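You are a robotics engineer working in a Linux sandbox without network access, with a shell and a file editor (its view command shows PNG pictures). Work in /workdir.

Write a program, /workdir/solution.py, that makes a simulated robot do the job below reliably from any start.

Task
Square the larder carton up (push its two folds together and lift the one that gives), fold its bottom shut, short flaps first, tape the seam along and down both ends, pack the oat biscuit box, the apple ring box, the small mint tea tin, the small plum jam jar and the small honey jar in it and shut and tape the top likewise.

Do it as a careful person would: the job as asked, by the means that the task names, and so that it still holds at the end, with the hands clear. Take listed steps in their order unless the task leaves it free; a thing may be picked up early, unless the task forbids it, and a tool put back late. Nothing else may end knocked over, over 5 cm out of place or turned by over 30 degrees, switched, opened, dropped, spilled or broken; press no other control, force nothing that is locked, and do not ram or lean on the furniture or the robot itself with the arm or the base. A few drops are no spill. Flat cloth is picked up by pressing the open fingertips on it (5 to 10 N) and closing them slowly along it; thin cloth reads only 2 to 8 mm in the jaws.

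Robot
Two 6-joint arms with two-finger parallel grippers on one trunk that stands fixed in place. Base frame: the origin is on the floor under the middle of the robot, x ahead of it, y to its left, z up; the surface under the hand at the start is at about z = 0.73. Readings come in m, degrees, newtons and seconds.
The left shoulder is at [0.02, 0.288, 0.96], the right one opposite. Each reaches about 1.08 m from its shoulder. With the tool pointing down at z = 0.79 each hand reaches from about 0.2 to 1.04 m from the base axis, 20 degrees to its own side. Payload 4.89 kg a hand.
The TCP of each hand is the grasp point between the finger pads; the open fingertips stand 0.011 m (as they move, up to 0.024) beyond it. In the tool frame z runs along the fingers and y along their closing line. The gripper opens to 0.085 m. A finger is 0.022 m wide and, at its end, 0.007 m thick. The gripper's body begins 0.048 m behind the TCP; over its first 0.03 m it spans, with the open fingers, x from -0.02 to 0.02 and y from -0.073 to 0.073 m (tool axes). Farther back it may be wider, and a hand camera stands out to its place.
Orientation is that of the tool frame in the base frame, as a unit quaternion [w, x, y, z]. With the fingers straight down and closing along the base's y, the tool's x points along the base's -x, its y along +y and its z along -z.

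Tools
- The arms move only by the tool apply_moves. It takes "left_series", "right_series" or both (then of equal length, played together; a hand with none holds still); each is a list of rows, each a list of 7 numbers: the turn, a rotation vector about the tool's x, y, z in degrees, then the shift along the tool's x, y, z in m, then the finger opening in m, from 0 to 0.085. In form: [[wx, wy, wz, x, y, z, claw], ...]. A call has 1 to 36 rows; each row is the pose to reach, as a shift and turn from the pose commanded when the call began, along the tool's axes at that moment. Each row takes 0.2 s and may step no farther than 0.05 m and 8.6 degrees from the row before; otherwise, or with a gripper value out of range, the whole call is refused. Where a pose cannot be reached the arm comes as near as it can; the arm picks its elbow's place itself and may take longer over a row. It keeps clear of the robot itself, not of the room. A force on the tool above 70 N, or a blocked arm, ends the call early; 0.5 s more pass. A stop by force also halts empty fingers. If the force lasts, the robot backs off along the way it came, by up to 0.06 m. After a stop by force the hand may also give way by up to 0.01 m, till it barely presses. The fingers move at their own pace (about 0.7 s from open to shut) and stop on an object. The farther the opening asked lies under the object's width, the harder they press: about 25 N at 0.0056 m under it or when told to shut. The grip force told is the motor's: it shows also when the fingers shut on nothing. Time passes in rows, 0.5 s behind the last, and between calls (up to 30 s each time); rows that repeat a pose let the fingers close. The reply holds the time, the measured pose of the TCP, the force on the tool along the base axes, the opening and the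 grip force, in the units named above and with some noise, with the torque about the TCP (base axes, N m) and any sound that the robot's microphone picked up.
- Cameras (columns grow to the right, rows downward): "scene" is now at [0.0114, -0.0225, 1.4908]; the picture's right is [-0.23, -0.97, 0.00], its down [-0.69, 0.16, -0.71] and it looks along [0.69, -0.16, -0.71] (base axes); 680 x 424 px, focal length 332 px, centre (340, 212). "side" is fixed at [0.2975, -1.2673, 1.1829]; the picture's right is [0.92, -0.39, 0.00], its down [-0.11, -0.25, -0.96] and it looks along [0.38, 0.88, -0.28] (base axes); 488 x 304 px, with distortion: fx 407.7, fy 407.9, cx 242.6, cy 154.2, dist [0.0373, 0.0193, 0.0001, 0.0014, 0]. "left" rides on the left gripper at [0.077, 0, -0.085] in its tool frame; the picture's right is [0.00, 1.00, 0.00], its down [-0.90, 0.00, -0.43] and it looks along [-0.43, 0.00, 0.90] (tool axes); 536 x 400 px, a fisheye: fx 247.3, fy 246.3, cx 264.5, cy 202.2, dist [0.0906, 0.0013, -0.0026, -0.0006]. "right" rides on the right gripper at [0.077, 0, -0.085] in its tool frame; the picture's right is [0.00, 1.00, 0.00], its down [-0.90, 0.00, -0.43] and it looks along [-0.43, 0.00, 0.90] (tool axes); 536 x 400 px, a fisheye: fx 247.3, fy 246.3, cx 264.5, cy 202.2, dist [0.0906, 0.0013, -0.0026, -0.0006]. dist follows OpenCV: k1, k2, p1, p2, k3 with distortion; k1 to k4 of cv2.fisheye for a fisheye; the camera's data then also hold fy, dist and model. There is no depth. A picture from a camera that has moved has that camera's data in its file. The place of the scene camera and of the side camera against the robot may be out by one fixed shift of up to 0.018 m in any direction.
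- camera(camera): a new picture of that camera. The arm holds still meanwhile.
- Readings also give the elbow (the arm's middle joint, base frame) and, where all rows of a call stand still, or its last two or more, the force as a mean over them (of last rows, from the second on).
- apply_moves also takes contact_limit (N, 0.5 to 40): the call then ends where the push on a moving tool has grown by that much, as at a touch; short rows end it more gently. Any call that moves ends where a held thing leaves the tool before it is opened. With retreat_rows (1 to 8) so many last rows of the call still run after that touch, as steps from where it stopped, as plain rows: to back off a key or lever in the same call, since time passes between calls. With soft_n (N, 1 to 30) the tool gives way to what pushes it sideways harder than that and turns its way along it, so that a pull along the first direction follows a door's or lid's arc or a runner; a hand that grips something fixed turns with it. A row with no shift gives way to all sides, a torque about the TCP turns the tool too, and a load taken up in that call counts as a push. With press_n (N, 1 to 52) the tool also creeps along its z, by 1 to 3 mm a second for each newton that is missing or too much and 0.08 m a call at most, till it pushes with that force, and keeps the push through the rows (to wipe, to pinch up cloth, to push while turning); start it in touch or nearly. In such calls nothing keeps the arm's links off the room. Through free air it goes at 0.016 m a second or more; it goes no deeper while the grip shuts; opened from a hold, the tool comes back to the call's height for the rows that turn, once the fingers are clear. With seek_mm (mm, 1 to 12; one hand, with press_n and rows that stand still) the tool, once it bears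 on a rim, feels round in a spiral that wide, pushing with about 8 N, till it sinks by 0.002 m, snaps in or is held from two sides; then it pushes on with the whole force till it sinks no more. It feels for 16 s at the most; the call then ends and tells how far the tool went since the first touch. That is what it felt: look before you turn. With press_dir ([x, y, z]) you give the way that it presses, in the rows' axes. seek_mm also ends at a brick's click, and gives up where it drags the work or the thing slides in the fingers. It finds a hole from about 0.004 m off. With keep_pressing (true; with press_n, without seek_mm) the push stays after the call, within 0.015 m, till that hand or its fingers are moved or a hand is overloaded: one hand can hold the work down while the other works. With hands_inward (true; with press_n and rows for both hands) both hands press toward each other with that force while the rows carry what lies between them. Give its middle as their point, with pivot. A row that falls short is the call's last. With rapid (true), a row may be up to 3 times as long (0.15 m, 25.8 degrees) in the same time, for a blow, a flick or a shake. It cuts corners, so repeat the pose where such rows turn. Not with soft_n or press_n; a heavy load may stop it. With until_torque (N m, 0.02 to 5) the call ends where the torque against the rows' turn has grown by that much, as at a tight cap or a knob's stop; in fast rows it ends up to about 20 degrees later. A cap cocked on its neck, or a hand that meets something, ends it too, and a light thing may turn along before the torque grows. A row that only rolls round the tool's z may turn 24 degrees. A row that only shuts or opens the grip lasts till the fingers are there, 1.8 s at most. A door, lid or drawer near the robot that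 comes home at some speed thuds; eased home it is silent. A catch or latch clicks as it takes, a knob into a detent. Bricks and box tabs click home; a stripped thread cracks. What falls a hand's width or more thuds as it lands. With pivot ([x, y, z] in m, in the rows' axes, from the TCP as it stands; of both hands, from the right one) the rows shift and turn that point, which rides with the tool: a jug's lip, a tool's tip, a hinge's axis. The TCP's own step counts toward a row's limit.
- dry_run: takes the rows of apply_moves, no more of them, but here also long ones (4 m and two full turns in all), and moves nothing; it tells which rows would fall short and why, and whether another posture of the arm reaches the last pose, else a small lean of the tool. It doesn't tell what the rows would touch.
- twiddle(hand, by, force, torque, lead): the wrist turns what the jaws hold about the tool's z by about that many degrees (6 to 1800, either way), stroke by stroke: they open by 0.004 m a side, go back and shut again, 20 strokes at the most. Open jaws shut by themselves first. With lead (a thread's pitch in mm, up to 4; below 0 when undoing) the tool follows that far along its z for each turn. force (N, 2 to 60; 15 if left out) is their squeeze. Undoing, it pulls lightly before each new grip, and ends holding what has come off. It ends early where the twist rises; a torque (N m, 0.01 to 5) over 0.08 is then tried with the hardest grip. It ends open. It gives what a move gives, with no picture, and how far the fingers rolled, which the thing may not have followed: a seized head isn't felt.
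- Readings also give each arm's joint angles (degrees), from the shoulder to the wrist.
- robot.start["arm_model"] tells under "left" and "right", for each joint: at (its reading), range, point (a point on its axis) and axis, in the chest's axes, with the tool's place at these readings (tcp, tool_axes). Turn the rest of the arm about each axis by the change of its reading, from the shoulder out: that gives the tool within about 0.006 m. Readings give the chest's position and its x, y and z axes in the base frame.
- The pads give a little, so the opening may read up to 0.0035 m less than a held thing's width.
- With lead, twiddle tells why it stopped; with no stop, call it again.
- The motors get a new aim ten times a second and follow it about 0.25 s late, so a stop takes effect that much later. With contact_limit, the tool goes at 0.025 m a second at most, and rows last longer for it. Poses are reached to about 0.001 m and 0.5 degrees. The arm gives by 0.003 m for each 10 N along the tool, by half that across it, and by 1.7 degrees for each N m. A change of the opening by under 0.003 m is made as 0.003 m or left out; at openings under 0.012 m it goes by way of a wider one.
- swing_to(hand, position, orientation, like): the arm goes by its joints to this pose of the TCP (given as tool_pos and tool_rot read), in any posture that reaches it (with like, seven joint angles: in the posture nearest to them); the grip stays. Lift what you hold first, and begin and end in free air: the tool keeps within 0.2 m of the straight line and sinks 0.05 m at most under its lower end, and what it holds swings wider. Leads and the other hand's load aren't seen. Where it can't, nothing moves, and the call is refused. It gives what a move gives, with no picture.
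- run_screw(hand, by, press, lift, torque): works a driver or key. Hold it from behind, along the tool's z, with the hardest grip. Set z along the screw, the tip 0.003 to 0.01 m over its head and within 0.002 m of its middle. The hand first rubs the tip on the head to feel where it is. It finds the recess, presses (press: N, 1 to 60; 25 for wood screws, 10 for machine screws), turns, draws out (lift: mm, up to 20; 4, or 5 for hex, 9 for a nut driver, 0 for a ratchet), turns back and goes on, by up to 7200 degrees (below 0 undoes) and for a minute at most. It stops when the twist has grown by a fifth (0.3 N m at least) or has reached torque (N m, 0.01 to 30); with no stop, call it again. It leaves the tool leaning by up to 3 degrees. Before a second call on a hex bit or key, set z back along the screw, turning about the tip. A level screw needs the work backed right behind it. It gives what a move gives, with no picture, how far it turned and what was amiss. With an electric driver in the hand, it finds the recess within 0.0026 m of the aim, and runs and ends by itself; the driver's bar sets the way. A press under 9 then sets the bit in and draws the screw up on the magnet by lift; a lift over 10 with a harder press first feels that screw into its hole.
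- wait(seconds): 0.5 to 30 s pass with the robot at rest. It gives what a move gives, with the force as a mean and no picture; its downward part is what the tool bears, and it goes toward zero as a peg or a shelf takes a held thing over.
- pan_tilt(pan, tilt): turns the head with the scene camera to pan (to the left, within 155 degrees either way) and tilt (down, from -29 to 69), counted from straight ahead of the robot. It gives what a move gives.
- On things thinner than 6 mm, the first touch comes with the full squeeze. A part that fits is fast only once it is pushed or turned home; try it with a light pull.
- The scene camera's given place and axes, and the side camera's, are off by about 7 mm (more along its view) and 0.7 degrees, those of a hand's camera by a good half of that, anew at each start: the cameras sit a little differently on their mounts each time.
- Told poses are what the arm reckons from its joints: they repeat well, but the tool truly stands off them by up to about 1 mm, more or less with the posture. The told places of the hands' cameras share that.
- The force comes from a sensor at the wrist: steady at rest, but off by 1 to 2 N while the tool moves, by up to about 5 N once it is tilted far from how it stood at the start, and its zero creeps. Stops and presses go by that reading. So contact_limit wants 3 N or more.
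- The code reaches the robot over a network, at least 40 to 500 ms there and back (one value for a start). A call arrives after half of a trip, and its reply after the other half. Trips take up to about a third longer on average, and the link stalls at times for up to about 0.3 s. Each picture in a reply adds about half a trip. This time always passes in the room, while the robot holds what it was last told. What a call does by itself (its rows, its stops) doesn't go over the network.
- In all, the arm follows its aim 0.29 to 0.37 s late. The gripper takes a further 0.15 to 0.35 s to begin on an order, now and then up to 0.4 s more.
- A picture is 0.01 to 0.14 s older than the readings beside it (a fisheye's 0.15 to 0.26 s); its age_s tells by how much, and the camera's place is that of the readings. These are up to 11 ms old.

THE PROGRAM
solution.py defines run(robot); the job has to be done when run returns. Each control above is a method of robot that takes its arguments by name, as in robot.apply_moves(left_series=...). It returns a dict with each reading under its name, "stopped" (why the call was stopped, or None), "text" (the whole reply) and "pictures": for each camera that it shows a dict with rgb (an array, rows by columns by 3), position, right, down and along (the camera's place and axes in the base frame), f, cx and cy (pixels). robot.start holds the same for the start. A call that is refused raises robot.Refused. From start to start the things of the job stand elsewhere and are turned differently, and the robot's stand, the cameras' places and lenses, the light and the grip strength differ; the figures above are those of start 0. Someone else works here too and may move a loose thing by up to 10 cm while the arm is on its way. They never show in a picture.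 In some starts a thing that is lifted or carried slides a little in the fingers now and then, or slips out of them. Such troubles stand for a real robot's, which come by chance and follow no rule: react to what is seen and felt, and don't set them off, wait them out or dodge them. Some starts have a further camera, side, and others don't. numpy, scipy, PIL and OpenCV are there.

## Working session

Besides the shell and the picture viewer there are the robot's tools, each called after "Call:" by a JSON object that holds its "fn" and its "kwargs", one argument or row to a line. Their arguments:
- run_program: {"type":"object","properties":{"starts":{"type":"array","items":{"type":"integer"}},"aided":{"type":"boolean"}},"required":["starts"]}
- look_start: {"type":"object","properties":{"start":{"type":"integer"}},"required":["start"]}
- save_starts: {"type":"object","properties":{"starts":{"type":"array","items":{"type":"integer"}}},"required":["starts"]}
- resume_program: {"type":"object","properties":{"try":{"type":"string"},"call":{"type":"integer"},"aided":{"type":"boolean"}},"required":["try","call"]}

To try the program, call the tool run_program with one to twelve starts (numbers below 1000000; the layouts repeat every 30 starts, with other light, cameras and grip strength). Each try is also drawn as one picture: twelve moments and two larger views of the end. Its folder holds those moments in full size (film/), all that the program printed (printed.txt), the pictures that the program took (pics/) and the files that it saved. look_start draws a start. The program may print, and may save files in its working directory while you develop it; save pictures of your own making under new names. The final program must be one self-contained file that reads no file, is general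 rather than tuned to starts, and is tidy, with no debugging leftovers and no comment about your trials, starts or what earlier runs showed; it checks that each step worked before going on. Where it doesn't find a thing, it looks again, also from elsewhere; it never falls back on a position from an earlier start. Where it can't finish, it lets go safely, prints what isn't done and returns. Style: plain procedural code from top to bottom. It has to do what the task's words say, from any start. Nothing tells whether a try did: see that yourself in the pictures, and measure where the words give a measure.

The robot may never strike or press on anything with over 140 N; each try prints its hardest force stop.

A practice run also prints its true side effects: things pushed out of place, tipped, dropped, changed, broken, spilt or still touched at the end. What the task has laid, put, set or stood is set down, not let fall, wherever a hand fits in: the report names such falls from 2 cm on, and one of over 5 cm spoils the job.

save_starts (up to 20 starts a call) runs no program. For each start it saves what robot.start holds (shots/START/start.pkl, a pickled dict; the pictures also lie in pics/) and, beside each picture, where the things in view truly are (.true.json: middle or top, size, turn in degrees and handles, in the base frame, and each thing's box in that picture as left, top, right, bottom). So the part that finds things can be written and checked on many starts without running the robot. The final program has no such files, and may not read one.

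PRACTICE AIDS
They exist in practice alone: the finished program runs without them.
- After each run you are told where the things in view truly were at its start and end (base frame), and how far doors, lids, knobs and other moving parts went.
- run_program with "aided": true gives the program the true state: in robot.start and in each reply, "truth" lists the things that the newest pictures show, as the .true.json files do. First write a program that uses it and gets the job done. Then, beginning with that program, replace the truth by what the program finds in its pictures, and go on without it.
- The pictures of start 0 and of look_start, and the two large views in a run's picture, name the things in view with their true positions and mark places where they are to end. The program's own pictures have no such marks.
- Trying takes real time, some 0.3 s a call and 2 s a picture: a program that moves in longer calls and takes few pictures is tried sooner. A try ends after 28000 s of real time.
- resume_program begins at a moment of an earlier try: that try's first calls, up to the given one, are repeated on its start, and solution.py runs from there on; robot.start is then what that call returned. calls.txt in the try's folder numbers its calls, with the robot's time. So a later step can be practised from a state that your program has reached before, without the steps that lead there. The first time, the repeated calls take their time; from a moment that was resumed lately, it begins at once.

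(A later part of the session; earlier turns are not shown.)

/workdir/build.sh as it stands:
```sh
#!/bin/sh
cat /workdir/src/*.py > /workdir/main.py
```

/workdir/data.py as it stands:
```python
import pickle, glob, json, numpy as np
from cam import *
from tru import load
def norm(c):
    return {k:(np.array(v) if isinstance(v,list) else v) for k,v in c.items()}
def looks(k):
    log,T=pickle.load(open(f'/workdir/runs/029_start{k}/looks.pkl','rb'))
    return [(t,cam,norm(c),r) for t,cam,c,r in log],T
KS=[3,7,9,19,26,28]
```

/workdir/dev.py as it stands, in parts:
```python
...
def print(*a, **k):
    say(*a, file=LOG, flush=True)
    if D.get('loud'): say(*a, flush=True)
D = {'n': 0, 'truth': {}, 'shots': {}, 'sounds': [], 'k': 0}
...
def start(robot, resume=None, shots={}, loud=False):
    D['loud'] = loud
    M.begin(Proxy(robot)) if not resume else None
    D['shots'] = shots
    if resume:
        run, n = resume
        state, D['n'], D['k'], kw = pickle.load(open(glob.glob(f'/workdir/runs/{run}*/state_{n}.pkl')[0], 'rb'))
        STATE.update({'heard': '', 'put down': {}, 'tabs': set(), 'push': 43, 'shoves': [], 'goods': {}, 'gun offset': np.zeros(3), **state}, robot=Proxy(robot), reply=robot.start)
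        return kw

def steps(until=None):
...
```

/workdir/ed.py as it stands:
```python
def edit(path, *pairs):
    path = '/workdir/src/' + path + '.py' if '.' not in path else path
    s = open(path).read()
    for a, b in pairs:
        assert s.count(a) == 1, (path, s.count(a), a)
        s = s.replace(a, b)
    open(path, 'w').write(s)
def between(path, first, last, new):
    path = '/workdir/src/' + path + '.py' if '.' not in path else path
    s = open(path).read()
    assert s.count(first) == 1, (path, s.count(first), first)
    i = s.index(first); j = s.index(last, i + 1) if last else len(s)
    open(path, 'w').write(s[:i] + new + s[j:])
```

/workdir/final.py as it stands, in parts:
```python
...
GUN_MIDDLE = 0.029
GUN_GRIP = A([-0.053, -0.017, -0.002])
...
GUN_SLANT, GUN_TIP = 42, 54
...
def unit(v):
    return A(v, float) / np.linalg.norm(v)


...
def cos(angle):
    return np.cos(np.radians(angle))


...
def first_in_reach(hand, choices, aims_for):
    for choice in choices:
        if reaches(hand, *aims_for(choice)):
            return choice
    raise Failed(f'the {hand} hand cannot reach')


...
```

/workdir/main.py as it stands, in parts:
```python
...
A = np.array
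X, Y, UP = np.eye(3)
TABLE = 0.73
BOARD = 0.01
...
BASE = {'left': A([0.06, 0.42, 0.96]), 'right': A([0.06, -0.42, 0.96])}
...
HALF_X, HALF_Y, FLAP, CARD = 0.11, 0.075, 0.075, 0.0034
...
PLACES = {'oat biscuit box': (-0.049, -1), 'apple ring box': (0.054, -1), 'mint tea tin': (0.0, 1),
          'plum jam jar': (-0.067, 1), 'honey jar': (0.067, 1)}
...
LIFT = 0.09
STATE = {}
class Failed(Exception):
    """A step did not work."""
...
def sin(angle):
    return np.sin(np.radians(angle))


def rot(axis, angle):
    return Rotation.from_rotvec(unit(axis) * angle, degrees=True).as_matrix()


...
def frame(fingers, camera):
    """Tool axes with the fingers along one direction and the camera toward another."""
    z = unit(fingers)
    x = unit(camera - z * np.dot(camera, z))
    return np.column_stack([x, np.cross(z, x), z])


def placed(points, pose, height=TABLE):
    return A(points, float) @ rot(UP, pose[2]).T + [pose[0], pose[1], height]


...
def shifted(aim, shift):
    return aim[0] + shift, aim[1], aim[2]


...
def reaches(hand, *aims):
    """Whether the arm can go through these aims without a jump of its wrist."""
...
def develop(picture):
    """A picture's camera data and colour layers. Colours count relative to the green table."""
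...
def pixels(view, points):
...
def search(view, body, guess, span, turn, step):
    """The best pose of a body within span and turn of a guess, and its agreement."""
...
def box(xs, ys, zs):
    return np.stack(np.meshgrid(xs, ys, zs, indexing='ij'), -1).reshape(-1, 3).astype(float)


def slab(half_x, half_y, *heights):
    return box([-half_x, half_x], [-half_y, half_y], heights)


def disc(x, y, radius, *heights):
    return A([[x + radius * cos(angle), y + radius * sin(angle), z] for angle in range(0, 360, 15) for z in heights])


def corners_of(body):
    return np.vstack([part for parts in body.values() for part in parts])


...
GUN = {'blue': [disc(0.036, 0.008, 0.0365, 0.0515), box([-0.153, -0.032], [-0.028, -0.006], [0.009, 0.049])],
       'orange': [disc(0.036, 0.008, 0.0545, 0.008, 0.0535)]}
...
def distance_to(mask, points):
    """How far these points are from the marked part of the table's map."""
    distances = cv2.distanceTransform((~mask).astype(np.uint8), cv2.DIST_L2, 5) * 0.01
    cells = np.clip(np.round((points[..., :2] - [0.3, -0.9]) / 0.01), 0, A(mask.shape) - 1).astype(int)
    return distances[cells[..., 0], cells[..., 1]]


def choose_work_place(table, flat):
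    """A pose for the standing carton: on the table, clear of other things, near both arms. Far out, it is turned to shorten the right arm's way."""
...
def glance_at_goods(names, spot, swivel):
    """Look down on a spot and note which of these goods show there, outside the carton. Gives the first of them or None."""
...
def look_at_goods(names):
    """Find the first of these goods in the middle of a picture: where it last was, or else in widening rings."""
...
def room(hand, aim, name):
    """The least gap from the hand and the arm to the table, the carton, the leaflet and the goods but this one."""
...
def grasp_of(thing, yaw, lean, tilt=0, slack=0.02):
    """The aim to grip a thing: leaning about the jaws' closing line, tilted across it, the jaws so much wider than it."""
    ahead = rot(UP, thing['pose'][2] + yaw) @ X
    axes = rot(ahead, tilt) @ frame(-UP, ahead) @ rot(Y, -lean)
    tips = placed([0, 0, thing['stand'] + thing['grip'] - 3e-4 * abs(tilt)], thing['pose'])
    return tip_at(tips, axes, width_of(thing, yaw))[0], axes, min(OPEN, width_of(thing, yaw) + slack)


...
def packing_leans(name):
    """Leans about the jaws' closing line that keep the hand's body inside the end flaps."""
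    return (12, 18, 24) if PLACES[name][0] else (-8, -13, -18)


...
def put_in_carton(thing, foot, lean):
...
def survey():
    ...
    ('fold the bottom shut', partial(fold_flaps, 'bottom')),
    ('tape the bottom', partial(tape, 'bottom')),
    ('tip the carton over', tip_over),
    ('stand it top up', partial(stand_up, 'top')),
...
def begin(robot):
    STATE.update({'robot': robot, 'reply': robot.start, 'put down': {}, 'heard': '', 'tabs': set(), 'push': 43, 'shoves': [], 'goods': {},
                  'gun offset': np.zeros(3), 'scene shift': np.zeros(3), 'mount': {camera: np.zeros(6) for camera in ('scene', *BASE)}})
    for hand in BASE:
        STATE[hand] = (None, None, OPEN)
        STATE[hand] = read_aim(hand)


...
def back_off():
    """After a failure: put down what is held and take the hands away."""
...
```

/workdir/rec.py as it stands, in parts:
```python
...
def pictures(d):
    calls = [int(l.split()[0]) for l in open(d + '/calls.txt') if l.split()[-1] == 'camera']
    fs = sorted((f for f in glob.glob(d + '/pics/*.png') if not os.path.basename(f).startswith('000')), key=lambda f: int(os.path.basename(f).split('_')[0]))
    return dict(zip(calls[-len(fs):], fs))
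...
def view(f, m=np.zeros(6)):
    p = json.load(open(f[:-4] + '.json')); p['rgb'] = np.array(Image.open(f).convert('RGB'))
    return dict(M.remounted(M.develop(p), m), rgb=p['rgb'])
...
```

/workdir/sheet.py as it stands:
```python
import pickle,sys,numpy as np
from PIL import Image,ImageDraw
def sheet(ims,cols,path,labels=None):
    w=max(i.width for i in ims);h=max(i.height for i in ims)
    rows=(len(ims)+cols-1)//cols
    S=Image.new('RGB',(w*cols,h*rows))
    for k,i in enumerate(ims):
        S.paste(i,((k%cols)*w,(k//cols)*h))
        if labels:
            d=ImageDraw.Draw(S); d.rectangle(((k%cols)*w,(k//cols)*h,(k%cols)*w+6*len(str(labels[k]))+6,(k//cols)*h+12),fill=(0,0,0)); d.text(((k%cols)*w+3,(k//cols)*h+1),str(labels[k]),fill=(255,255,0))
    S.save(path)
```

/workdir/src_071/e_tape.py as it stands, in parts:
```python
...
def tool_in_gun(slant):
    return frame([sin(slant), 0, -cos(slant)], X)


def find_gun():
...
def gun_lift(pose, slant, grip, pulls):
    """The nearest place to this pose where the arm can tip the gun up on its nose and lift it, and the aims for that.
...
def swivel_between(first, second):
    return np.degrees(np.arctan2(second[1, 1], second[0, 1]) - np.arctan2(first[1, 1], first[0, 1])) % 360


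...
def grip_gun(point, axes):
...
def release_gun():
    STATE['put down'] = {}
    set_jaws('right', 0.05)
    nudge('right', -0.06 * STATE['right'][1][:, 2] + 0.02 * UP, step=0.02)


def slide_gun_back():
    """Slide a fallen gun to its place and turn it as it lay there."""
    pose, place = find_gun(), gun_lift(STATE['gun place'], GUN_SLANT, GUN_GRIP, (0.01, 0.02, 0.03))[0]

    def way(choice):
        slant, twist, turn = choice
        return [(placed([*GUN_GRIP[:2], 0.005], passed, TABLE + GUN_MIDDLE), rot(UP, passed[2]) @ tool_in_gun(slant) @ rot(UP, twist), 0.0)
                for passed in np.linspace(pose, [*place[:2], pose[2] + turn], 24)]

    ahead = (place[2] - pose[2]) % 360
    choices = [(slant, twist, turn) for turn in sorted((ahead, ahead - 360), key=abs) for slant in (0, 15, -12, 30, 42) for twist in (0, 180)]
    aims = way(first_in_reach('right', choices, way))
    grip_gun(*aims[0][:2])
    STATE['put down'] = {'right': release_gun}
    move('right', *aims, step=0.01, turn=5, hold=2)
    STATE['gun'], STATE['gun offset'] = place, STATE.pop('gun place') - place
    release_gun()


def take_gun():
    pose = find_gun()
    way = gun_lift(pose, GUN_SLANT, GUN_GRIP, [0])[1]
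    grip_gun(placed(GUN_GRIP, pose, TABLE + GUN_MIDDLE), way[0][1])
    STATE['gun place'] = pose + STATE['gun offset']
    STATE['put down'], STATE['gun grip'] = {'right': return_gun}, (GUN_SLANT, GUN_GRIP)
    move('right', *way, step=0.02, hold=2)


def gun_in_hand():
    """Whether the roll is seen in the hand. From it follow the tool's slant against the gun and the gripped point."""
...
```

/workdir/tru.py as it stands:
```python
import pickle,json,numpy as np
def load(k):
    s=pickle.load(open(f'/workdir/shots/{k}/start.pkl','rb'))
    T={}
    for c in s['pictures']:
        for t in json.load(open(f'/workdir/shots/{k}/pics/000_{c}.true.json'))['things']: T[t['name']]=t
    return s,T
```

```bash
cd /workdir; cat > /tmp/e1.py <<'E'
import sys; sys.path.insert(0,'/workdir')
from ed import edit, between
edit('f_pack',
('''    own = np.vstack([box([-0.011, 0.011], [-half - 0.009, half + 0.009], [0.015]), box([-0.012, 0.012], [-half - 0.031, half + 0.031], [-0.028]),
                     box([-0.018, 0.018], [-0.07, 0.07], [-0.08]), box([-0.058, 0.06, 0.1], [-0.018, 0.018], [-0.088, -0.115])])
''','''    fingers = [box([-0.011, 0, 0.011], [-half - out, half + out], [z]) for out, z in ((0.009, 0.015), (0.009, 0.003), (0.02, -0.014), (0.031, -0.028))]
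    own = np.vstack([*fingers, box([-0.018, 0.018], [-0.07, 0.07], [-0.08]), box([-0.058, 0.06, 0.1], [-0.018, 0.018], [-0.088, -0.115])])
'''),
('''    blocks = [(STATE['carton'], A([HALF_X + 0.008, HALF_Y + 0.008, 0.18]))]
    blocks += [(other['pose'], other['size'] * ([0.5, 0.5, 1] if other['turn'] else [0.45, 0.45, 1]) + other['stand'] * UP)
               for other in STATE['goods'].values() if other['name'] != name]
    gaps = [np.linalg.norm(np.maximum(np.abs((points - placed([0, 0, 0], pose)) @ rot(UP, pose[2])) - sizes, 0), axis=1) for pose, sizes in blocks]
    gaps.append(np.hypot(distance_to(STATE['table']['leaflet'], points), np.maximum(0, points[:, 2] - TABLE - 0.27)))
    gaps.append(np.append([1] * 4, points[4:, 2] - TABLE - BOARD / 2))
''','''    gaps = [np.hypot(distance_to(STATE['table']['leaflet'], points), np.maximum(0, points[:, 2] - TABLE - 0.27)),
            np.append([1] * 12, points[12:, 2] - TABLE - BOARD / 2)]
    carton = {'pose': STATE['carton'], 'size': A([2 * HALF_X + 0.016, 2 * HALF_Y + 0.016, 0.18]), 'stand': 0, 'turn': 90}
    for other in [carton] + [other for other in STATE['goods'].values() if other['name'] != name]:
        local = np.abs((points - placed([0, 0, 0], other['pose'])) @ rot(UP, other['pose'][2]))
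        if not other['turn']:
            local = np.outer(np.hypot(local[:, 0], local[:, 1]), X) + local * UP
        gaps.append(np.linalg.norm(np.maximum(local - other['size'] * [0.5, 0.5, 1] - other['stand'] * UP, 0), axis=1))
'''),
('''def grips(hand, thing, leans, tilts=(0,), slacks=(0.02, 0.008), by_ends=False):
    """Each grip that is in reach and has room, the roomiest and most upright first."""''',
'''def grips(hand, thing, least, leans, tilts=(0,), slacks=(0.02, 0.008), by_ends=False):
    """Each grip that is in reach and has the least room asked for, the roomiest and most upright first."""'''),
("            if gap > 0.25 * grip[3] - 0.001:\n", "            if gap > least:\n"),
('''touch=6):
        raise Failed(f'the fingers met something on the way to the {name}')''','''touch=6):
        STATE['knocks'].append(name)
        raise Failed(f'the fingers met something on the way to the {name}')'''),
("def move_to_bare_table(thing, table):", "def move_to_bare_table(thing, table, least):"),
("grips(hand, thing, range(-64, 65, 8), tilts, by_ends=True)", "grips(hand, thing, least, range(-64, 65, 8), tilts, by_ends=True)"),
("error]), packing_leans(name), slacks=[0.02])", "error]), 0.004, packing_leans(name), slacks=[0.02])"),
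('''def make_way(thing):
    """Bring a thing within reach or, where others crowd it, move the nearest of them."""''','''def make_way(thing, least):
    """Bring a thing within reach or, where others crowd it, move the nearest of them. Tells whether there was a way."""'''),
('''    if not any(move_to_bare_table(other, table) for other in [thing] + sorted(others, key=partial(apart, thing))):
        raise Failed(f'the {thing["name"]} cannot be gripped')
''','''    return any(move_to_bare_table(other, table, least) for other in [thing] + sorted(others, key=partial(apart, thing)))
'''),
('''def pack_first(names):
    for _ in range(4):
        thing = look_at_goods(names)
        for grip in grips('right', thing, packing_leans(names[0])):
            try:
                return put_in_carton(thing, pick('right', thing, grip), grip[1])
            finally:
                STATE['last seen'][names[0]] = STATE['right'][0]
        make_way(thing)
''','''def pack_first(names):
    """Pack the first of these goods. The fingers are given more room after each knock, and little only as a last resort."""
    for _ in range(5):
        thing = look_at_goods(names)
        for least in (0.004 + 0.0015 * len(STATE['knocks']), 0.001):
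            for grip in grips('right', thing, least, packing_leans(names[0])):
                try:
                    return put_in_carton(thing, pick('right', thing, grip), grip[1])
                finally:
                    STATE['last seen'][names[0]] = STATE['right'][0]
            if make_way(thing, least):
                break
'''),
("    STATE['goods'].pop(names[0], None)\n", "    STATE['goods'].pop(names[0], None)\n    STATE['knocks'] = []\n"))
edit('g_run', ("'shoves': [], 'goods': {},\n                  ", "'shoves': [], 'knocks': [],\n                  'goods': {}, "))
E
cp main.py /tmp/main_old.py; python /tmp/e1.py; ./build.sh; sed -i "s/'shoves': \[\], /'shoves': [], 'knocks': [], /" dev.py
cat > t_crowd.py <<'E'
"""Planning only: one good is moved among the others; how are they all packed?"""
import sys, numpy as np, pickle, collections, time, importlib.util
from tru import load
from data import norm
spec=importlib.util.spec_from_file_location('M',sys.argv[1]); M=importlib.util.module_from_spec(spec); spec.loader.exec_module(M)
import main as N
C=pickle.load(open('coarse.pkl','rb')); A=np.array; S=M.STATE; N.STATE=S
def foot(t): return M.placed(M.slab(*t['size'][:2]/2,0) if t['turn'] else M.disc(0,0,.026,0),t['pose'])[:,:2].astype(np.float32)
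import cv2
def clash(a,b): return cv2.intersectConvexConvex(cv2.convexHull(foot(a)*1000),cv2.convexHull(foot(b)*1000))[0]>0
tot=collections.Counter()
for k in range(30):
    s,T=load(k); t0=M.table_map(M.develop(norm(s['pictures']['scene']))); w=M.choose_work_place(t0,C[k][0]); out=[]
    for i in range(3):
        rng=np.random.default_rng(k*10+i)
        G={}
        for way in M.UPRIGHT:
            x=next(x for m,x in T.items() if m.endswith(way['name']) and 'goal' not in m); G[way['name']]=dict(way,pose=A([*x['centre'][:2],x['yaw']]),stand=0.01)
        n='oat biscuit box'
        for _ in range(200*(i>0)):
            g=dict(G[n],pose=G[n]['pose']+[*rng.uniform(-.06,.06,2),0])
            if not any(clash(g,o) for m,o in G.items() if m!=n): G[n]=g; break
        S.clear(); S.update({'carton':w,'goods':dict(G),'table':t0,'knocks':[],'last seen':{},'right':(np.zeros(3),)})
        def table_map(v):
            t=dict(t0); t['bare']=t0['top']&~t0['leaflet']&(N.distance_to(~t0['top'],t0['grid'].reshape(-1,3)).reshape(t0['top'].shape)>0)
            loc=(t0['grid'][...,:2]-w[:2])@M.rot(M.UP,w[2])[:2,:2]; t['bare']&=~np.all(abs(loc)<[.13,.1],axis=-1)
            for o in list(G.values())+list(S['goods'].values())+[{'pose':C[k][1]}]*1: t['bare']&=np.linalg.norm(t0['grid'][...,:2]-o['pose'][:2],axis=-1)>(0.075 if 'name' in o else .17)
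            return t
        rooms=[]; moves=[0]
        def pick(h,t,g): rooms.append(N.room(h,M.grasp_of(t,*g),t['name'])); S['goods'].pop(t['name']); moves[0]+=1
        keep=M.table_map; M.table_map=table_map; M.scene_views=lambda:iter([0]); M.pick=pick; M.set_down=M.put_in_carton=M.park=lambda *a:None; M.look_at_goods=lambda ns:S['goods'][ns[0]]
        t=time.process_time()
        try:
            for j in range(5): M.pack_first(list(M.PLACES)[j:])
            r=f'{moves[0]-5}/{min(rooms)*1000:.0f}'; tot[i>0,'moves']+=moves[0]-5; tot[i>0,'tight']+=min(rooms)<0.003
        except M.Failed as e: r='FAIL '+str(e); tot[i>0,'fail']+=1
        M.table_map=keep; out.append(r+(f'({time.process_time()-t:.0f}s)' if time.process_time()-t>20 else ''))
    print(k,*out,end=' | ',flush=True)
print('\n',dict(tot))
E
(timeout 570 python t_crowd.py /tmp/main_old.py > /tmp/c_old.txt 2>&1 &); timeout 570 python t_crowd.py main.py > /tmp/c_new.txt 2>&1; cat /tmp/c_old.txt; echo; cat /tmp/c_new.txt
```

```text
0 1/8 1/0 1/0 | 1 3/9 4/7 3/19 | 2 0/10 FAIL the oat biscuit box cannot be gripped 2/9 | 3 FAIL the oat biscuit box cannot be gripped FAIL the oat biscuit box cannot be gripped FAIL the oat biscuit box cannot be gripped | 4 1/10 1/7 2/1 | 5 3/7 4/1 3/2 | 6 5/8 5/0 5/17 | 7 0/8 0/11 0/0 | 8 3/10 3/10 3/16 | 9 3/9 3/15 3/5 | 10 3/9 3/0 3/17 | 11 0/9 0/8 1/4 | 12 0/9 0/8 0/6 | 13 0/8 0/2 1/4 | 14 1/8 1/18 1/20 | 15 0/10 0/1 0/1 | 16 1/9 1/1 FAIL the oat biscuit box cannot be gripped | 17 FAIL the oat biscuit box cannot be gripped 2/0 2/0 | 18 0/9 1/5 0/15 | 19 2/8 2/6 2/7 | 20 4/10 4/3 4/5 | 21 5/9 5/1 5/0 | 22 2/10 2/0 2/4 | 23 3/9 3/0 3/9 | 24 0/10 0/0 1/19 | 25 1/10 1/9 1/9 | 26 3/6 3/2 3/0 | 27 2/9 2/0 2/0 | 28 0/9 1/5 0/12 | 29 1/7 1/0 1/17 | 
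 {(False, 'moves'): 47, (False, 'tight'): np.int64(0), (True, 'moves'): 107, (True, 'tight'): np.int64(25), (True, 'fail'): 4, (False, 'fail'): 2}

0 1/8 2/7 2/5 | 1 3/7 3/4 3/19 | 2 0/9 FAIL the oat biscuit box cannot be gripped for packing 2/9 | 3 FAIL the oat biscuit box cannot be gripped for packing FAIL the oat biscuit box cannot be gripped for packing FAIL the oat biscuit box cannot be gripped for packing | 4 1/10 1/7 2/5 | 5 3/7 5/4 4/5 | 6 5/8 5/8 5/17 | 7 0/8 0/11 1/4 | 8 3/10 3/10 3/16 | 9 3/9 3/15 3/5 | 10 3/9 3/9 3/17 | 11 0/9 0/8 1/5 | 12 0/9 0/8 0/6 | 13 0/8 0/7 1/4 | 14 1/8 1/18 1/20 | 15 0/10 0/8 1/6 | 16 1/9 2/4 3/1 | 17 FAIL the oat biscuit box cannot be gripped for packing 2/16 2/16 | 18 0/9 1/5 0/15 | 19 2/8 2/6 2/7 | 20 4/10 4/5 4/5 | 21 5/9 5/12 5/4 | 22 2/9 3/13 2/4 | 23 3/9 3/6 3/9 | 24 0/10 1/15 1/19 | 25 1/9 1/6 1/9 | 26 3/6 3/8 3/5 | 27 2/9 3/14 2/7 | 28 0/9 1/4 0/15 | 29 1/7 2/4 1/17 | 
 {(False, 'moves'): 47, (False, 'tight'): np.int64(0), (True, 'moves'): 120, (True, 'tight'): np.int64(1), (True, 'fail'): 3, (False, 'fail'): 2}
```

```bash
cd /workdir; cat > t_margin.py <<'E'
"""How many places are there for the first relocation, on real pictures?"""
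import rec, glob, sys, main as M, numpy as np, time
from main import *
from PIL import Image
from sheet import sheet
ims=[]
for d in sys.argv[1:]:
    d='runs/'+d; P=rec.pictures(d); S=rec.survey(d); STATE['knocks']=[]
    n=next(n for n in sorted(P) if n>170 and 'scene' in P[n]); r=[k for k in sorted(P) if k<n and 'right' in P[k]]
    STATE['carton']=STATE['work']; v=rec.view(P[r[-1]],STATE['mount']['right']); M.look=lambda *a:v
    t=glance_at_goods(list(PLACES),STATE['last seen']['oat biscuit box'],35)
    sv=rec.view(P[n],STATE['mount']['scene']); sv['eye']=sv['eye']+STATE['scene shift']; table=table_map(sv)
    print(d,n,'work',STATE['work'].round(2),'thing',t['pose'].round(3),list(STATE['goods']))
    foot = box([-1, 0, 1], [-1, 1], [0]) * t['size'] / 2; pose=t['pose']
    spots = table['grid'][::2, ::2].reshape(-1, 3)
    spots = spots[(distance_to(~table['bare'], spots) > 0.05) & (np.linalg.norm(spots - BASE['right'], axis=1) < 0.97)]
    places = [A([*spot[:2], pose[2] + turn]) for spot in sorted(spots, key=lambda s: np.linalg.norm(s[:2] - pose[:2])) for turn in (0, 45, -45, 90, -90)]
    places = [place for place in places if distance_to(~table['bare'], placed(foot, place)).min() > 0.027]
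    ok=[p for p in places[:1000] if all(grips('right', dict(t,stand=0, pose=p + [0.01, 0.01, e]), 0.004, packing_leans(t['name']), slacks=[0.02]) for e in (-5, 5))]
    im=np.full((100,160,3),40,np.uint8); im[table['top']]=(110,110,110); im[table['bare']]=(90,150,90); im[table['leaflet']]=(230,230,230)
    for p in places[:1000]: im[int(round((p[0]-.3)*100)),int(round((p[1]+.9)*100))]=(0,0,255)
    for p in ok: im[int(round((p[0]-.3)*100)),int(round((p[1]+.9)*100))]=(255,255,0)
    for h in ('left','right'):
        g=grips(h,t,0.004,range(-64,65,8),(0,),by_ends=True)[:12]; good=[]
        for p in ok:
            for x in g:
                aim=grasp_of(dict(t,pose=p,stand=0),*x[:2])
                if reaches(h,aim,shifted(aim,LIFT*UP)) and room(h,aim,t['name'])>0.012: good.append(p); im[int(round((p[0]-.3)*100)),int(round((p[1]+.9)*100))]=(255,0,0); break
        print('  ',h,'grips',len(g),'places',len(places),'packable',len(ok),'good',len(good))
    ims.append(Image.fromarray(im[::-1,::-1][:-10].copy()).resize((480,270),0))
sheet(ims,3,'/tmp/v.png',sys.argv[1:])
E
ls -d runs/06[45]_start* | tr '\n' ' ' | sed 's/runs\///g'; echo; timeout 500 python t_margin.py 065_start123 071_start137 064_start107
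```

```text
064_start101 064_start102 064_start103 064_start104 064_start105 064_start106 064_start107 064_start108 064_start109 064_start110 064_start116 064_start127 065_start113 065_start114 065_start115 065_start117 065_start118 065_start119 065_start120 065_start121 065_start122 065_start123 065_start124 065_start132 
runs/065_start123 189 work [  0.84  -0.17 -46.  ] thing [  0.898   0.198 -57.097] ['plum jam jar', 'apple ring box', 'oat biscuit box', 'mint tea tin', 'honey jar']
   left grips 12 places 394 packable 365 good 11
   right grips 0 places 394 packable 365 good 0
runs/071_start137 187 work [  0.84  -0.21 -46.  ] thing [ 0.894  0.151 32.098] ['plum jam jar', 'oat biscuit box', 'honey jar', 'mint tea tin']
   left grips 12 places 350 packable 322 good 5
   right grips 0 places 350 packable 322 good 0
runs/064_start107 188 work [  0.84  -0.22 -46.  ] thing [ 0.894  0.15  32.343] ['plum jam jar', 'oat biscuit box', 'mint tea tin', 'honey jar', 'apple ring box']
   left grips 12 places 317 packable 286 good 9
   right grips 2 places 317 packable 286 good 244
```

View /tmp/v.png

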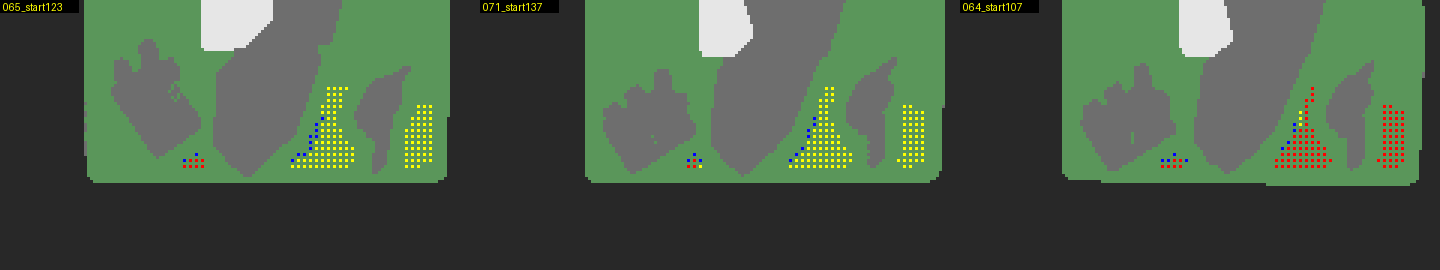

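```bash
cd /workdir; cat > /tmp/e1.py <<'E'
import sys; sys.path.insert(0,'/workdir')
from ed import edit, between
edit('f_pack',
("spots) > 0.05) & (np", "spots) > 0.035) & (np"),
('''    places = [A([*spot[:2], pose[2] + turn]) for spot in sorted(spots, key=lambda s: np.linalg.norm(s[:2] - pose[:2])) for turn in (0, 45, -45, 90, -90)]
    places = [place for place in places if distance_to(~table['bare'], placed(foot, place)).min() > 0.027]
    for tilts, hand in product(((0,), (-20, 20)), ('left', 'right')):
        for grip, place in product(grips(hand, thing, least, range(-64, 65, 8), tilts, by_ends=True)[:12], places[:1000]):
''','''    places = A([[*spot[:2], pose[2] + turn] for spot in sorted(spots, key=lambda s: np.linalg.norm(s[:2] - pose[:2])) for turn in (0, 45, -45, 90, -90)])
    free = A([distance_to(~table['bare'], placed(foot, place)).min() for place in places])
    for (margin, tilts), hand in product(((0.027, [0]), (0.015, [0]), (0.015, [-20, 20])), ('left', 'right')):
        for grip, place in product(grips(hand, thing, least, range(-64, 65, 8), tilts, by_ends=True)[:12], places[free > margin][:1000]):
'''))
s=open('/workdir/t_crowd.py').read()
a=s.index('        def table_map(v):'); b=s.index('        rooms=[]')
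s=s[:a]+'''        def table_map(v):
            t=dict(t0); eye=A(s['pictures']['scene']['position'])
            def cover(P,grow=0):
                q=eye+(P-eye)*((M.TABLE-eye[2])/(P[:,2]-eye[2]))[:,None]; im=np.zeros(t0['top'].shape,np.uint8)
                cv2.fillConvexPoly(im,cv2.convexHull(np.round((q[:,:2]-[.3,-.9])*1600)[:,::-1].astype(np.int32)),1,8,4)
                return cv2.dilate(im,np.ones((2*grow+1,)*2))>0
            b=(t0['bare']|cover(M.placed(M.corners_of(M.FLAT_CARTON),C[k][0]),2)&t0['top'])&~t0['leaflet']&~cover(M.placed(M.slab(.113,.078,0,.18),w))
            bd=next((x for m,x in T.items() if 'board' in m),None)
            if bd: b&=~cover(M.placed(M.slab(bd['size'][0]/2,bd['size'][1]/2,0,.01),[*bd['centre'][:2],bd['yaw']]))
            for o in S['goods'].values(): b&=~cover(M.placed(M.slab(*o['size'][:2]/2,0,o['size'][2]),o['pose']))
            t['bare']=b; return t
'''+s[b:]
s=s.replace("for k in range(30):","for k in eval(sys.argv[2]):").replace("for i in range(3):","for i in range(5):").replace("'FAIL '+str(e)","'FAIL-'+str(e)[4:9]")
open('/workdir/t_crowd.py','w').write(s)
E
python /tmp/e1.py; ./build.sh; (timeout 570 python t_crowd.py main.py 'range(0,30,2)' > /tmp/c_old.txt 2>&1 &); timeout 570 python t_crowd.py main.py 'range(1,30,2)' > /tmp/c_new.txt 2>&1; sleep 5; cat /tmp/c_old.txt; echo; cat /tmp/c_new.txt
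```

```text
0 1/8 2/7 2/5 FAIL-oat b 1/8 | 2 0/9 1/5 1/14 1/14 0/14 | 4 1/10 1/7 2/5 1/4 2/19 | 6 5/8 5/8 5/19 5/5 5/9 | 8 3/10 3/10 3/16 3/12 3/5 | 10 3/9 3/9 3/14 2/6 3/6 | 12 0/9 0/8 0/6 0/10 0/7 | 14 1/8 1/18 1/20 1/5 1/28 | 16 1/9 2/6 2/4 2/4 2/4 | 18 0/9 1/5 0/15 0/5 1/4 | 20 4/10 4/5 4/5 4/14 4/4 | 22 2/9 3/12 2/4 2/6 2/6 | 24 0/10 1/15 1/19 1/5 1/5 | 26 3/6 3/8 3/5 3/14 3/11 | 28 0/9 1/4 0/15 0/13 0/20 | 
 {(False, 'moves'): 24, (False, 'tight'): np.int64(0), (True, 'moves'): 113, (True, 'tight'): np.int64(0), (True, 'fail'): 1}

1 3/7 3/4 3/19 3/7 FAIL-oat b | 3 5/5 5/5 5/5 5/5 5/5 | 5 3/7 4/4 4/5 3/18 3/16 | 7 0/8 0/11 1/4 1/7 0/6 | 9 3/9 3/19 3/5 3/11 3/5 | 11 0/9 0/8 1/5 0/11 0/4 | 13 0/8 0/7 1/4 0/4 1/16 | 15 0/10 0/8 1/6 1/6 0/7 | 17 3/9 3/5 3/5 2/6 3/11 | 19 2/6 2/6 2/7 2/15 1/15 | 21 5/9 5/12 5/4 5/7 5/4 | 23 3/9 3/6 3/9 3/10 3/10 | 25 1/9 1/6 1/9 2/7 1/12 | 27 2/9 3/14 2/7 2/7 2/5 | 29 1/7 2/4 1/17 1/17 1/6 | 
 {(False, 'moves'): 31, (False, 'tight'): np.int64(0), (True, 'moves'): 131, (True, 'tight'): np.int64(0), (True, 'fail'): 1}
```

```bash
cd /workdir; sed -e "s/for i in range(5):/for i in ([3] if k==0 else [4]):/" -e "s/def pick(h,t,g): /def pick(h,t,g): print('  pick',h,t['name'],t['pose'].round(3),g); /" -e "s/^        S.clear()/        print({m:g['pose'].round(3).tolist() for m,g in G.items()},w); S.clear()/" t_crowd.py > /tmp/t_c2.py; cp /tmp/t_c2.py t_c2.py; timeout 500 python t_c2.py main.py '[0,1]'; rm t_c2.py
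```

```text
{'oat biscuit box': [0.862, 0.026, -95.0], 'apple ring box': [0.918, 0.03, -95.0], 'mint tea tin': [0.835, 0.12, -95.0], 'plum jam jar': [0.744, 0.114, -95.0], 'honey jar': [0.736, 0.018, -95.0]} [  0.73  -0.27 -45.  ]
  pick left mint tea tin [  0.835   0.12  -95.   ] (180, 0, 0, 0.02)
0 FAIL-oat b | {'oat biscuit box': [0.877, 0.19, -139.0], 'apple ring box': [0.913, 0.154, -139.0], 'mint tea tin': [0.916, 0.276, -139.0], 'plum jam jar': [0.846, 0.334, -139.0], 'honey jar': [0.774, 0.271, -139.0]} [  0.82  -0.21 -45.  ]
  pick left mint tea tin [   0.916    0.276 -139.   ] (0, 0, 0, 0.02)
1 FAIL-oat b | 
 {(True, 'fail'): 2}
```

```bash
cd /workdir; cat > /tmp/e1.py <<'E'
import sys; sys.path.insert(0,'/workdir')
from ed import edit, between
s=open('/workdir/src/e_tape.py').read()
a=s.index('def slide_gun_back():'); b=s.index('def take_gun():')
s=s[:a]+'''def slide_gun_back():
    """Slide a fallen gun to its place and turn it as it lay there, with a new grip where the arm's reach ends."""
    place = gun_lift(STATE['gun place'], GUN_SLANT, GUN_GRIP, (0.01, 0.02, 0.03))[0]

    def way(pose, choice):
        share, turn, slant = choice
        grip = GUN_GRIP + [0.0005 * min(slant, 0), 0, 0.007]
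        first, last = (placed(grip, where, TABLE + GUN_MIDDLE) for where in (pose, place))
        tool = tool_in_gun(slant) @ rot(UP, 180 * (slant < 0))
        return [(first + part * (last - first), rot(UP, pose[2] + part * turn) @ tool, 0.0) for part in np.linspace(0, share, 24)]

    for _ in range(4):
        pose = find_gun()
        turn = (place[2] - pose[2] + 180) % 360 - 180
        choices = product((1, 0.75, 0.5, 0.25), [turn] + [turn - 360 * np.sign(turn)] * bool(abs(turn) > 120), (0, -1, 15, -15, 30, -30, 42, -42, -54))
        share, turn, slant = first_in_reach('right', choices, partial(way, pose))
        aims = way(pose, (share, turn, slant))
        grip_gun(*aims[0][:2])
        STATE['put down'] = {'right': release_gun}
        move('right', *aims, step=0.01, turn=5, hold=2)
        release_gun()
        STATE['gun'] = pose + share * np.append(place[:2] - pose[:2], turn)
        if share == 1:
            STATE['gun offset'] = STATE.pop('gun place') - place
            return
    raise Failed('the tape gun cannot be brought back to its place')


'''+s[b:]
open('/workdir/src/e_tape.py','w').write(s)
E
python /tmp/e1.py; ./build.sh
cat > t_slide.py <<'E'
"""Reach of the slide for fallen guns."""
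import numpy as np, main as M, pickle, collections
from tru import load
from data import norm
C=pickle.load(open('coarse.pkl','rb')); A=np.array; S=M.STATE; rng=np.random.default_rng(0)
M.grip_gun=lambda *a:None; M.release_gun=lambda:None
def move(h,*aims,**k):
    g=S['true']; t=M.swivel_between(aims[0][1],aims[-1][1]); S['n']+=1
    S['true']=np.append((aims[-1][0]+M.rot(M.UP,t)@(M.placed([0,0,0],g)-aims[0][0]))[:2],g[2]+t)
M.move=move; M.find_gun=lambda:S['true']
res=collections.Counter()
for k in range(30):
    s,T=load(k); t=M.table_map(M.develop(norm(s['pictures']['scene']))); w=M.choose_work_place(t,C[k][0])
    for i in range(20):
        g=C[k][1]; f=g+rng.normal(0,1,3)*[0.07,0.07,30 if i%2 else 120]+[0.03,0,0]
        S.clear(); S.update({'carton':w,'gun place':g,'true':f,'n':0}); r=np.hypot(*(M.placed(M.GUN_GRIP,f)-M.BASE['right'])[:2])
        try: M.slide_gun_back(); res[round(r*20)/20,S['n']]+=1; assert np.linalg.norm(S['true'][:2]-g[:2])<0.04 and M.cos(S['true'][2]-g[2])>M.cos(17)
        except M.Failed as e: res[round(r*20)/20,-1-S['n']]+=1
for r in sorted({r for r,_ in res}): print(r,{n:v for (q,n),v in sorted(res.items()) if q==r})
E
python t_slide.py
```

```text
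0.5 {1: 4}
0.55 {1: 6}
0.6 {1: 22}
0.65 {1: 45}
0.7 {1: 81}
0.75 {1: 126}
0.8 {1: 114}
0.85 {1: 82}
0.9 {-1: 2, 1: 50, 2: 2}
0.95 {-3: 1, -2: 2, -1: 9, 1: 12, 2: 3}
1.0 {-3: 1, -2: 2, -1: 14, 1: 7, 2: 2}
1.05 {-1: 6, 1: 2}
1.1 {-1: 3}
1.15 {-1: 2}
```

```bash
cd /workdir; cat > t151.py <<'E'
import rec, main as M, numpy as np
from main import *
d='runs/071_start151'; P=rec.pictures(d); S=rec.survey(d); m=STATE['mount']['right']
g=search(rec.view(P[100],m),GUN,STATE['gun'],0.12,180,0.006); f=search(rec.view(P[114],m),GUN,[0.98,-0.58,0],0.12,180,0.006); print(g,f)
print('radius grip',np.hypot(*(placed(GUN_GRIP,f[0])-BASE['right'])[:2]),'hub',np.hypot(*(placed([.036,.008,0],f[0])-BASE['right'])[:2]))
STATE.update({'carton':STATE['work'],'gun place':g[0]}); M.find_gun=lambda:f[0]; M.grip_gun=lambda *a:None; M.release_gun=lambda:None; M.move=lambda h,*a,**k:print('move',a[0][0],a[0][1][:,2],a[-1][0])
try: M.slide_gun_back()
except Failed as e: print(e)
for lean in (0,15,30,45,60):
    print(lean,max(r for r in np.arange(0.8,1.2,0.005) if reaches('right',(A([0.02+r*cos(15),-0.288-r*sin(15),0.77]),frame(sin(lean)*rot(UP,-15)@X-cos(lean)*UP,UP if lean else rot(UP,-15)@X),0))).round(3),end='; ')
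print()
for k,n in ((130,112),(137,380)):
    d=f'runs/071_start{k}'; P=rec.pictures(d); rec.survey(d); v=rec.view(P[n],STATE['mount']['scene']); v['eye']=v['eye']+STATE['scene shift']
    px={130:(440,170),137:(438,173)}[k]; G=box(np.arange(.9,1.4,.005),np.arange(-.7,-.2,.005),[TABLE+.05]); c,r=pixels(v,G); i=np.argmin(np.hypot(c-px[0],r-px[1])); print(k,G[i],np.hypot(*(G[i]-BASE['right'])[:2]))
E
python t151.py; grep -n 'JOINT_RANGE =' -A2 main.py
```

```text
(array([ 0.90401796, -0.54869993, -3.09978868]), np.float32(0.93852466)) (array([  0.98546205,  -0.52026154, 131.08402602]), np.float32(0.9582584))
radius grip 0.9816237548225909 hub 0.8991970598008524
move [ 1.04296298 -0.5603445   0.764     ] [ 0.32858256 -0.37687332 -0.8660254 ] [ 0.98856163 -0.56031324  0.764     ]
move [ 1.04296298 -0.5603445   0.764     ] [ 0.32858256 -0.37687332 -0.8660254 ] [ 0.98856163 -0.56031324  0.764     ]
move [ 1.04296298 -0.5603445   0.764     ] [ 0.32858256 -0.37687332 -0.8660254 ] [ 0.98856163 -0.56031324  0.764     ]
move [ 1.04296298 -0.5603445   0.764     ] [ 0.32858256 -0.37687332 -0.8660254 ] [ 0.98856163 -0.56031324  0.764     ]
the tape gun cannot be brought back to its place
21:JOINT_RANGE = A([[-165, 165], [-90, 107], [18, 159], [-61, 268], [15, 165], [-172, 172]])
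22-CAMERA_IN_TOOL = A([0.077, 0, -0.085])
23-Traceback (most recent call last):
  File "/workdir/t151.py", line 10, in <module>
    print(lean,max(r for r in np.arange(0.8,1.2,0.005) if reaches('right',(A([0.02+r*cos(15),-0.288-r*sin(15),0.77]),frame(sin(lean)*rot(UP,-15)@X-cos(lean)*UP,UP if lean else rot(UP,-15)@X),0))).round(3),end='; ')
               ~~~^^^^^^^^^^^^^^^^^^^^^^^^^^^^^^^^^^^^^^^^^^^^^^^^^^^^^^^^^^^^^^^^^^^^^^^^^^^^^^^^^^^^^^^^^^^^^^^^^^^^^^^^^^^^^^^^^^^^^^^^^^^^^^^^^^^^^^^^^^^^^^^^^^^^^^^^^^^^^^^^^^^^^^^^^^^^^^^^^
ValueError: max() iterable argument is empty
```

```bash
cd /workdir; sed -i '/^for lean in/,/^print()/d' t151.py; python t151.py | tail -2; sed -n 96,108p dev.py; cat > exp_from.py <<'E'
"""Go on from a moment of a try of the final program."""
import sys
sys.path.insert(0, '/workdir')
import dev, rec, main as M
from main import *
RUN, STEP, UNTIL = '071_start151', 'tape the bottom', 'tip the carton over'
EXTRA = {'gun place': A([0.904, -0.5487, -3.1]), 'gun': A([0.904, -0.5487, -3.1]), 'carton': A([0.835, -0.21, -46.])}

def run(robot):
    S = rec.survey('/workdir/runs/' + RUN)
    dev.start(robot)
    STATE.update({**S, **EXTRA})
    dev.D['k'] = [name for name, _ in M.STEPS].index(STEP)
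    M.back_off()
    dev.steps(UNTIL)
E
cp exp_from.py solution.py
```

```text
130 [ 1.095 -0.595  0.78 ] 1.0496904305555996
137 [ 1.125 -0.505  0.78 ] 1.068386634135789
def steps(until=None):
    while D['k'] < len(M.STEPS):
        name, step = M.STEPS[D['k']]
        checkpoint(name)
        if name == until: return
        for _ in range(4):
            if attempt(step, name): break
            M.back_off()
        else:
            say('GAVE UP', name); return
        D['k'] += 1
    checkpoint('end'); say('DONE', D.get('t'))
```

Call:
{"fn": "resume_program", "kwargs": {
  "try": "071_start151",
  "call": 106,
  "aided": true
}}

```text
start 151: the program ran to its end; ended at 537 s after 43 calls; force stops 0; side effects: none; picture: runs/073_start151/film.png
truly, at the start (base frame, m): larder carton middle [0.833, -0.198, 0.732], turned -103.0 degrees; oat biscuit box middle [0.837, 0.207, 0.761], turned -139.0 degrees; larder carton inside top [0.789, -0.188, 0.808], turned -103.0 degrees; apple ring box middle [0.913, 0.154, 0.765], turned -139.0 degrees; small mint tea tin middle [0.916, 0.276, 0.774], turned -139.0 degrees; small plum jam jar middle [0.846, 0.334, 0.771], turned -139.0 degrees; small honey jar middle [0.774, 0.271, 0.771], turned -139.0 degrees; larder carton back bottom flap middle [0.712, -0.324, 0.741], turned to 0.0 degrees (shut 90.0, open 0.0); larder carton right bottom flap middle [0.708, -0.359, 0.734], turned to -0.0 degrees (shut 90.0, open 0.0); larder carton back wall middle [0.799, -0.344, 0.741], turned to 178.0 degrees (shut 90.0, open 0.0); larder carton front bottom flap middle [0.746, -0.178, 0.732], turned to 0.0 degrees (shut 90.0, open 0.0); larder carton left bottom flap middle [0.758, -0.145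, 0.738], turned to 0.0 degrees (shut 90.0, open 0.0); larder carton back top flap middle [0.885, -0.364, 0.741], turned to 0.0 degrees (shut 90.0, open 0.0); larder carton left wall middle [0.841, -0.164, 0.738], turned to 2.0 degrees (shut 90.0, open 0.0); larder goods board middle [0.869, 0.235, 0.735], turned -139.0 degrees; larder carton front top flap middle [0.919, -0.218, 0.732], turned to 0.0 degrees (shut 90.0, open 0.0)
truly, at the end (base frame, m): larder carton middle [0.89, -0.151, 0.856], turned 132.0 degrees; oat biscuit box middle [0.837, 0.207, 0.761], turned -139.0 degrees; larder carton inside top [0.833, -0.203, 0.901], turned 132.0 degrees; apple ring box middle [0.913, 0.154, 0.765], turned -139.0 degrees; small mint tea tin middle [0.916, 0.276, 0.774], turned -139.0 degrees; small plum jam jar middle [0.846, 0.334, 0.771], turned -139.0 degrees; small honey jar middle [0.774, 0.271, 0.771], turned -139.0 degrees
truly, parts that move: larder carton back bottom flap turns from 90 (shut) to 0 (open) degrees: 0 at the start, -7.6 to 90.3 on the way, 52.6 at the end; larder carton right bottom flap turns from 90 (shut) to 0 (open) degrees: -0 at the start, -0 to 115.9 on the way, 87.7 at the end; larder carton back wall turns from 90 (shut) to 0 (open) degrees: 178 at the start, 45 to 178 on the way, 90.8 at the end; larder carton front bottom flap turns from 90 (shut) to 0 (open) degrees: 0 at the start, -1 to 90.3 on the way, 52.7 at the end; larder carton left bottom flap turns from 90 (shut) to 0 (open) degrees: 0 at the start, 0 to 118.1 on the way, 87.7 at the end; larder carton back top flap turns from 90 (shut) to 0 (open) degrees: 0 at the start, -2.5 to 1.3 on the way, 1.3 at the end; larder carton left wall turns from 90 (shut) to 0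 (open) degrees: 2 at the start, 2 to 135 on the way, 89.2 at the end; larder carton front top flap turns from 90 (shut) to 0 (open) degrees: 0 at the start, 0 to 4.3 on the way, 0.7 at the end
#17 tape the bottom: the right hand cannot reach
#24 tape the bottom: the right hand cannot reach
#31 tape the bottom: the right hand cannot reach
#38 tape the bottom: the right hand cannot reach
GAVE UP tape the bottom
```

```bash
cd /workdir; grep -vE 'truth b[bt]f|truth [frl][bt]f' runs/073_start151/log.txt | cut -c1-190 | head -30; python - <<'E'
import glob
from sheet import sheet
from PIL import Image
fs=sorted(glob.glob('runs/073_start151/o_*'))[:6]; fs=[f for f in fs if 'left' not in f][:4]
sheet([Image.open(f).convert('RGB').resize((460,344)) for f in fs],4,'/tmp/v.png',[f[-22:] for f in fs])
E
```

```text
  #0 0s calibration: [0.8318 -0.1993 -103.4] [2.6 -0.7789 3.7] [0.6388 -0.1353 0.534] (0.9122 0.7295 0.7023) (0.8015 0.6905 0.6273) 
  #0 0s survey: [0.8953 -0.5274 -2.7] [0.84 -0.21 -46.0] [0.87 0.31 0.73] 
== tape the bottom (call 3, 413s, cpu 7)
  #5 420s gun: [0.9848 -0.5207 131.9] 0.8905 
     truth blue tape gun [0.987, -0.521, 0.759] 131.0
  #8 434s gun: [0.9857 -0.5205 131.1] 0.9534 
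     truth blue tape gun [0.987, -0.521, 0.759] 131.0
  #11 447s gun grip: 0.0221 [-0.2 0.3 0] 
     moved lue tape gun by [-0.023 0.024 0] to [0.964, -0.497, 0.759] 97.0 0
  #17 468s gun: [0.9614 -0.4957 97.6] 0.8931 
     truth blue tape gun [0.964, -0.497, 0.759] 97.0
FAILED at #17 tape the bottom: Failed('the right hand cannot reach') @tape:1236 slide_gun_back:1002 first_in_reach:151
  #24 487s gun: [0.9608 -0.4956 97.6] 0.9216 
     truth blue tape gun [0.964, -0.497, 0.759] 97.0
FAILED at #24 tape the bottom: Failed('the right hand cannot reach') @tape:1236 slide_gun_back:1002 first_in_reach:151
  #31 506s gun: [0.9613 -0.4954 97.7] 0.9216 
     truth blue tape gun [0.964, -0.497, 0.759] 97.0
FAILED at #31 tape the bottom: Failed('the right hand cannot reach') @tape:1236 slide_gun_back:1002 first_in_reach:151
  #38 525s gun: [0.961 -0.4957 97.7] 0.9244 
     truth blue tape gun [0.964, -0.497, 0.759] 97.0
FAILED at #38 tape the bottom: Failed('the right hand cannot reach') @tape:1236 slide_gun_back:1002 first_in_reach:151
```

View /tmp/v.png

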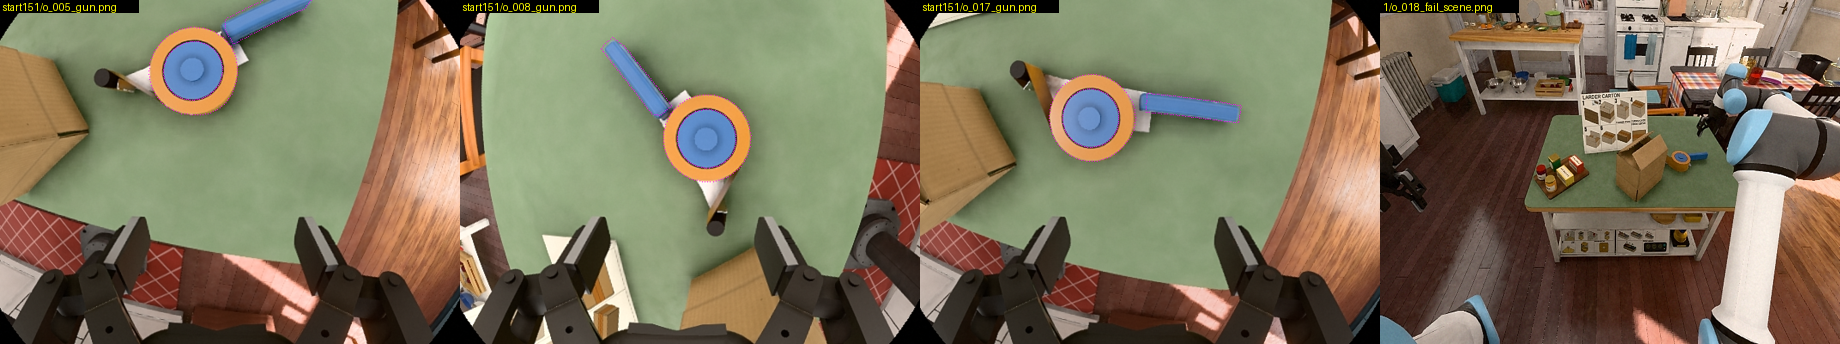

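```bash
cd /workdir; cat > /tmp/e1.py <<'E'
s=open('/workdir/src/e_tape.py').read()
a=s.index('def slide_gun_back():'); b=s.index('def take_gun():')
s=s[:a]+'''def slide_gun_back():
    """Draw a fallen gun near, turn it as it first lay and slide it to its place, with a new grip where the reach ends."""
    place = gun_lift(STATE['gun place'], GUN_SLANT, GUN_GRIP, (0.01, 0.02, 0.03))[0]
    out = place[:2] - BASE['right'][:2]
    near = place[:2] - max(0, np.linalg.norm(out) - 0.85) * unit(out)

    def way(choice):
        poses, slant = choice
        grip, tool = GUN_GRIP + [0.0005 * min(slant, 0), 0, 0.007], tool_in_gun(slant) @ rot(UP, 180 * (slant < 0))
        return [(placed(grip, passed, TABLE + GUN_MIDDLE), rot(UP, passed[2]) @ tool, 0.0) for passed in poses]

    for _ in range(4):
        pose = find_gun()
        stops = [pose, [*near, pose[2]], [*near, pose[2] + (place[2] - pose[2] + 180) % 360 - 180]]
        path = np.vstack([np.linspace(first, last, 12) for first, last in zip(stops, stops[1:] + [[*place[:2], stops[2][2]]])])
        poses, slant = first_in_reach('right', product([path[:count] for count in (36, 24, 20, 16, 12, 6)], (0, -1, 15, -15, 30, -30, 42, -42, -54)), way)
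        aims = way((poses, slant))
        grip_gun(*aims[0][:2])
        STATE['put down'] = {'right': release_gun}
        move('right', *aims, step=0.01, turn=5, hold=2)
        release_gun()
        STATE['gun'] = poses[-1]
        if len(poses) == len(path):
            STATE['gun offset'] = STATE.pop('gun place') - place
            return
    raise Failed('the tape gun cannot be brought back to its place')


'''+s[b:]
open('/workdir/src/e_tape.py','w').write(s)
E
python /tmp/e1.py; ./build.sh; python t_slide.py
```

```text
0.5 {1: 4}
0.55 {1: 6}
0.6 {1: 22}
0.65 {1: 45}
0.7 {1: 81}
0.75 {1: 126}
0.8 {1: 114}
0.85 {1: 82}
0.9 {-1: 1, 1: 50, 2: 3}
0.95 {-1: 8, 1: 10, 2: 9}
1.0 {-5: 1, -1: 13, 1: 9, 2: 3}
1.05 {-1: 6, 1: 2}
1.1 {-1: 3}
1.15 {-1: 2}
```

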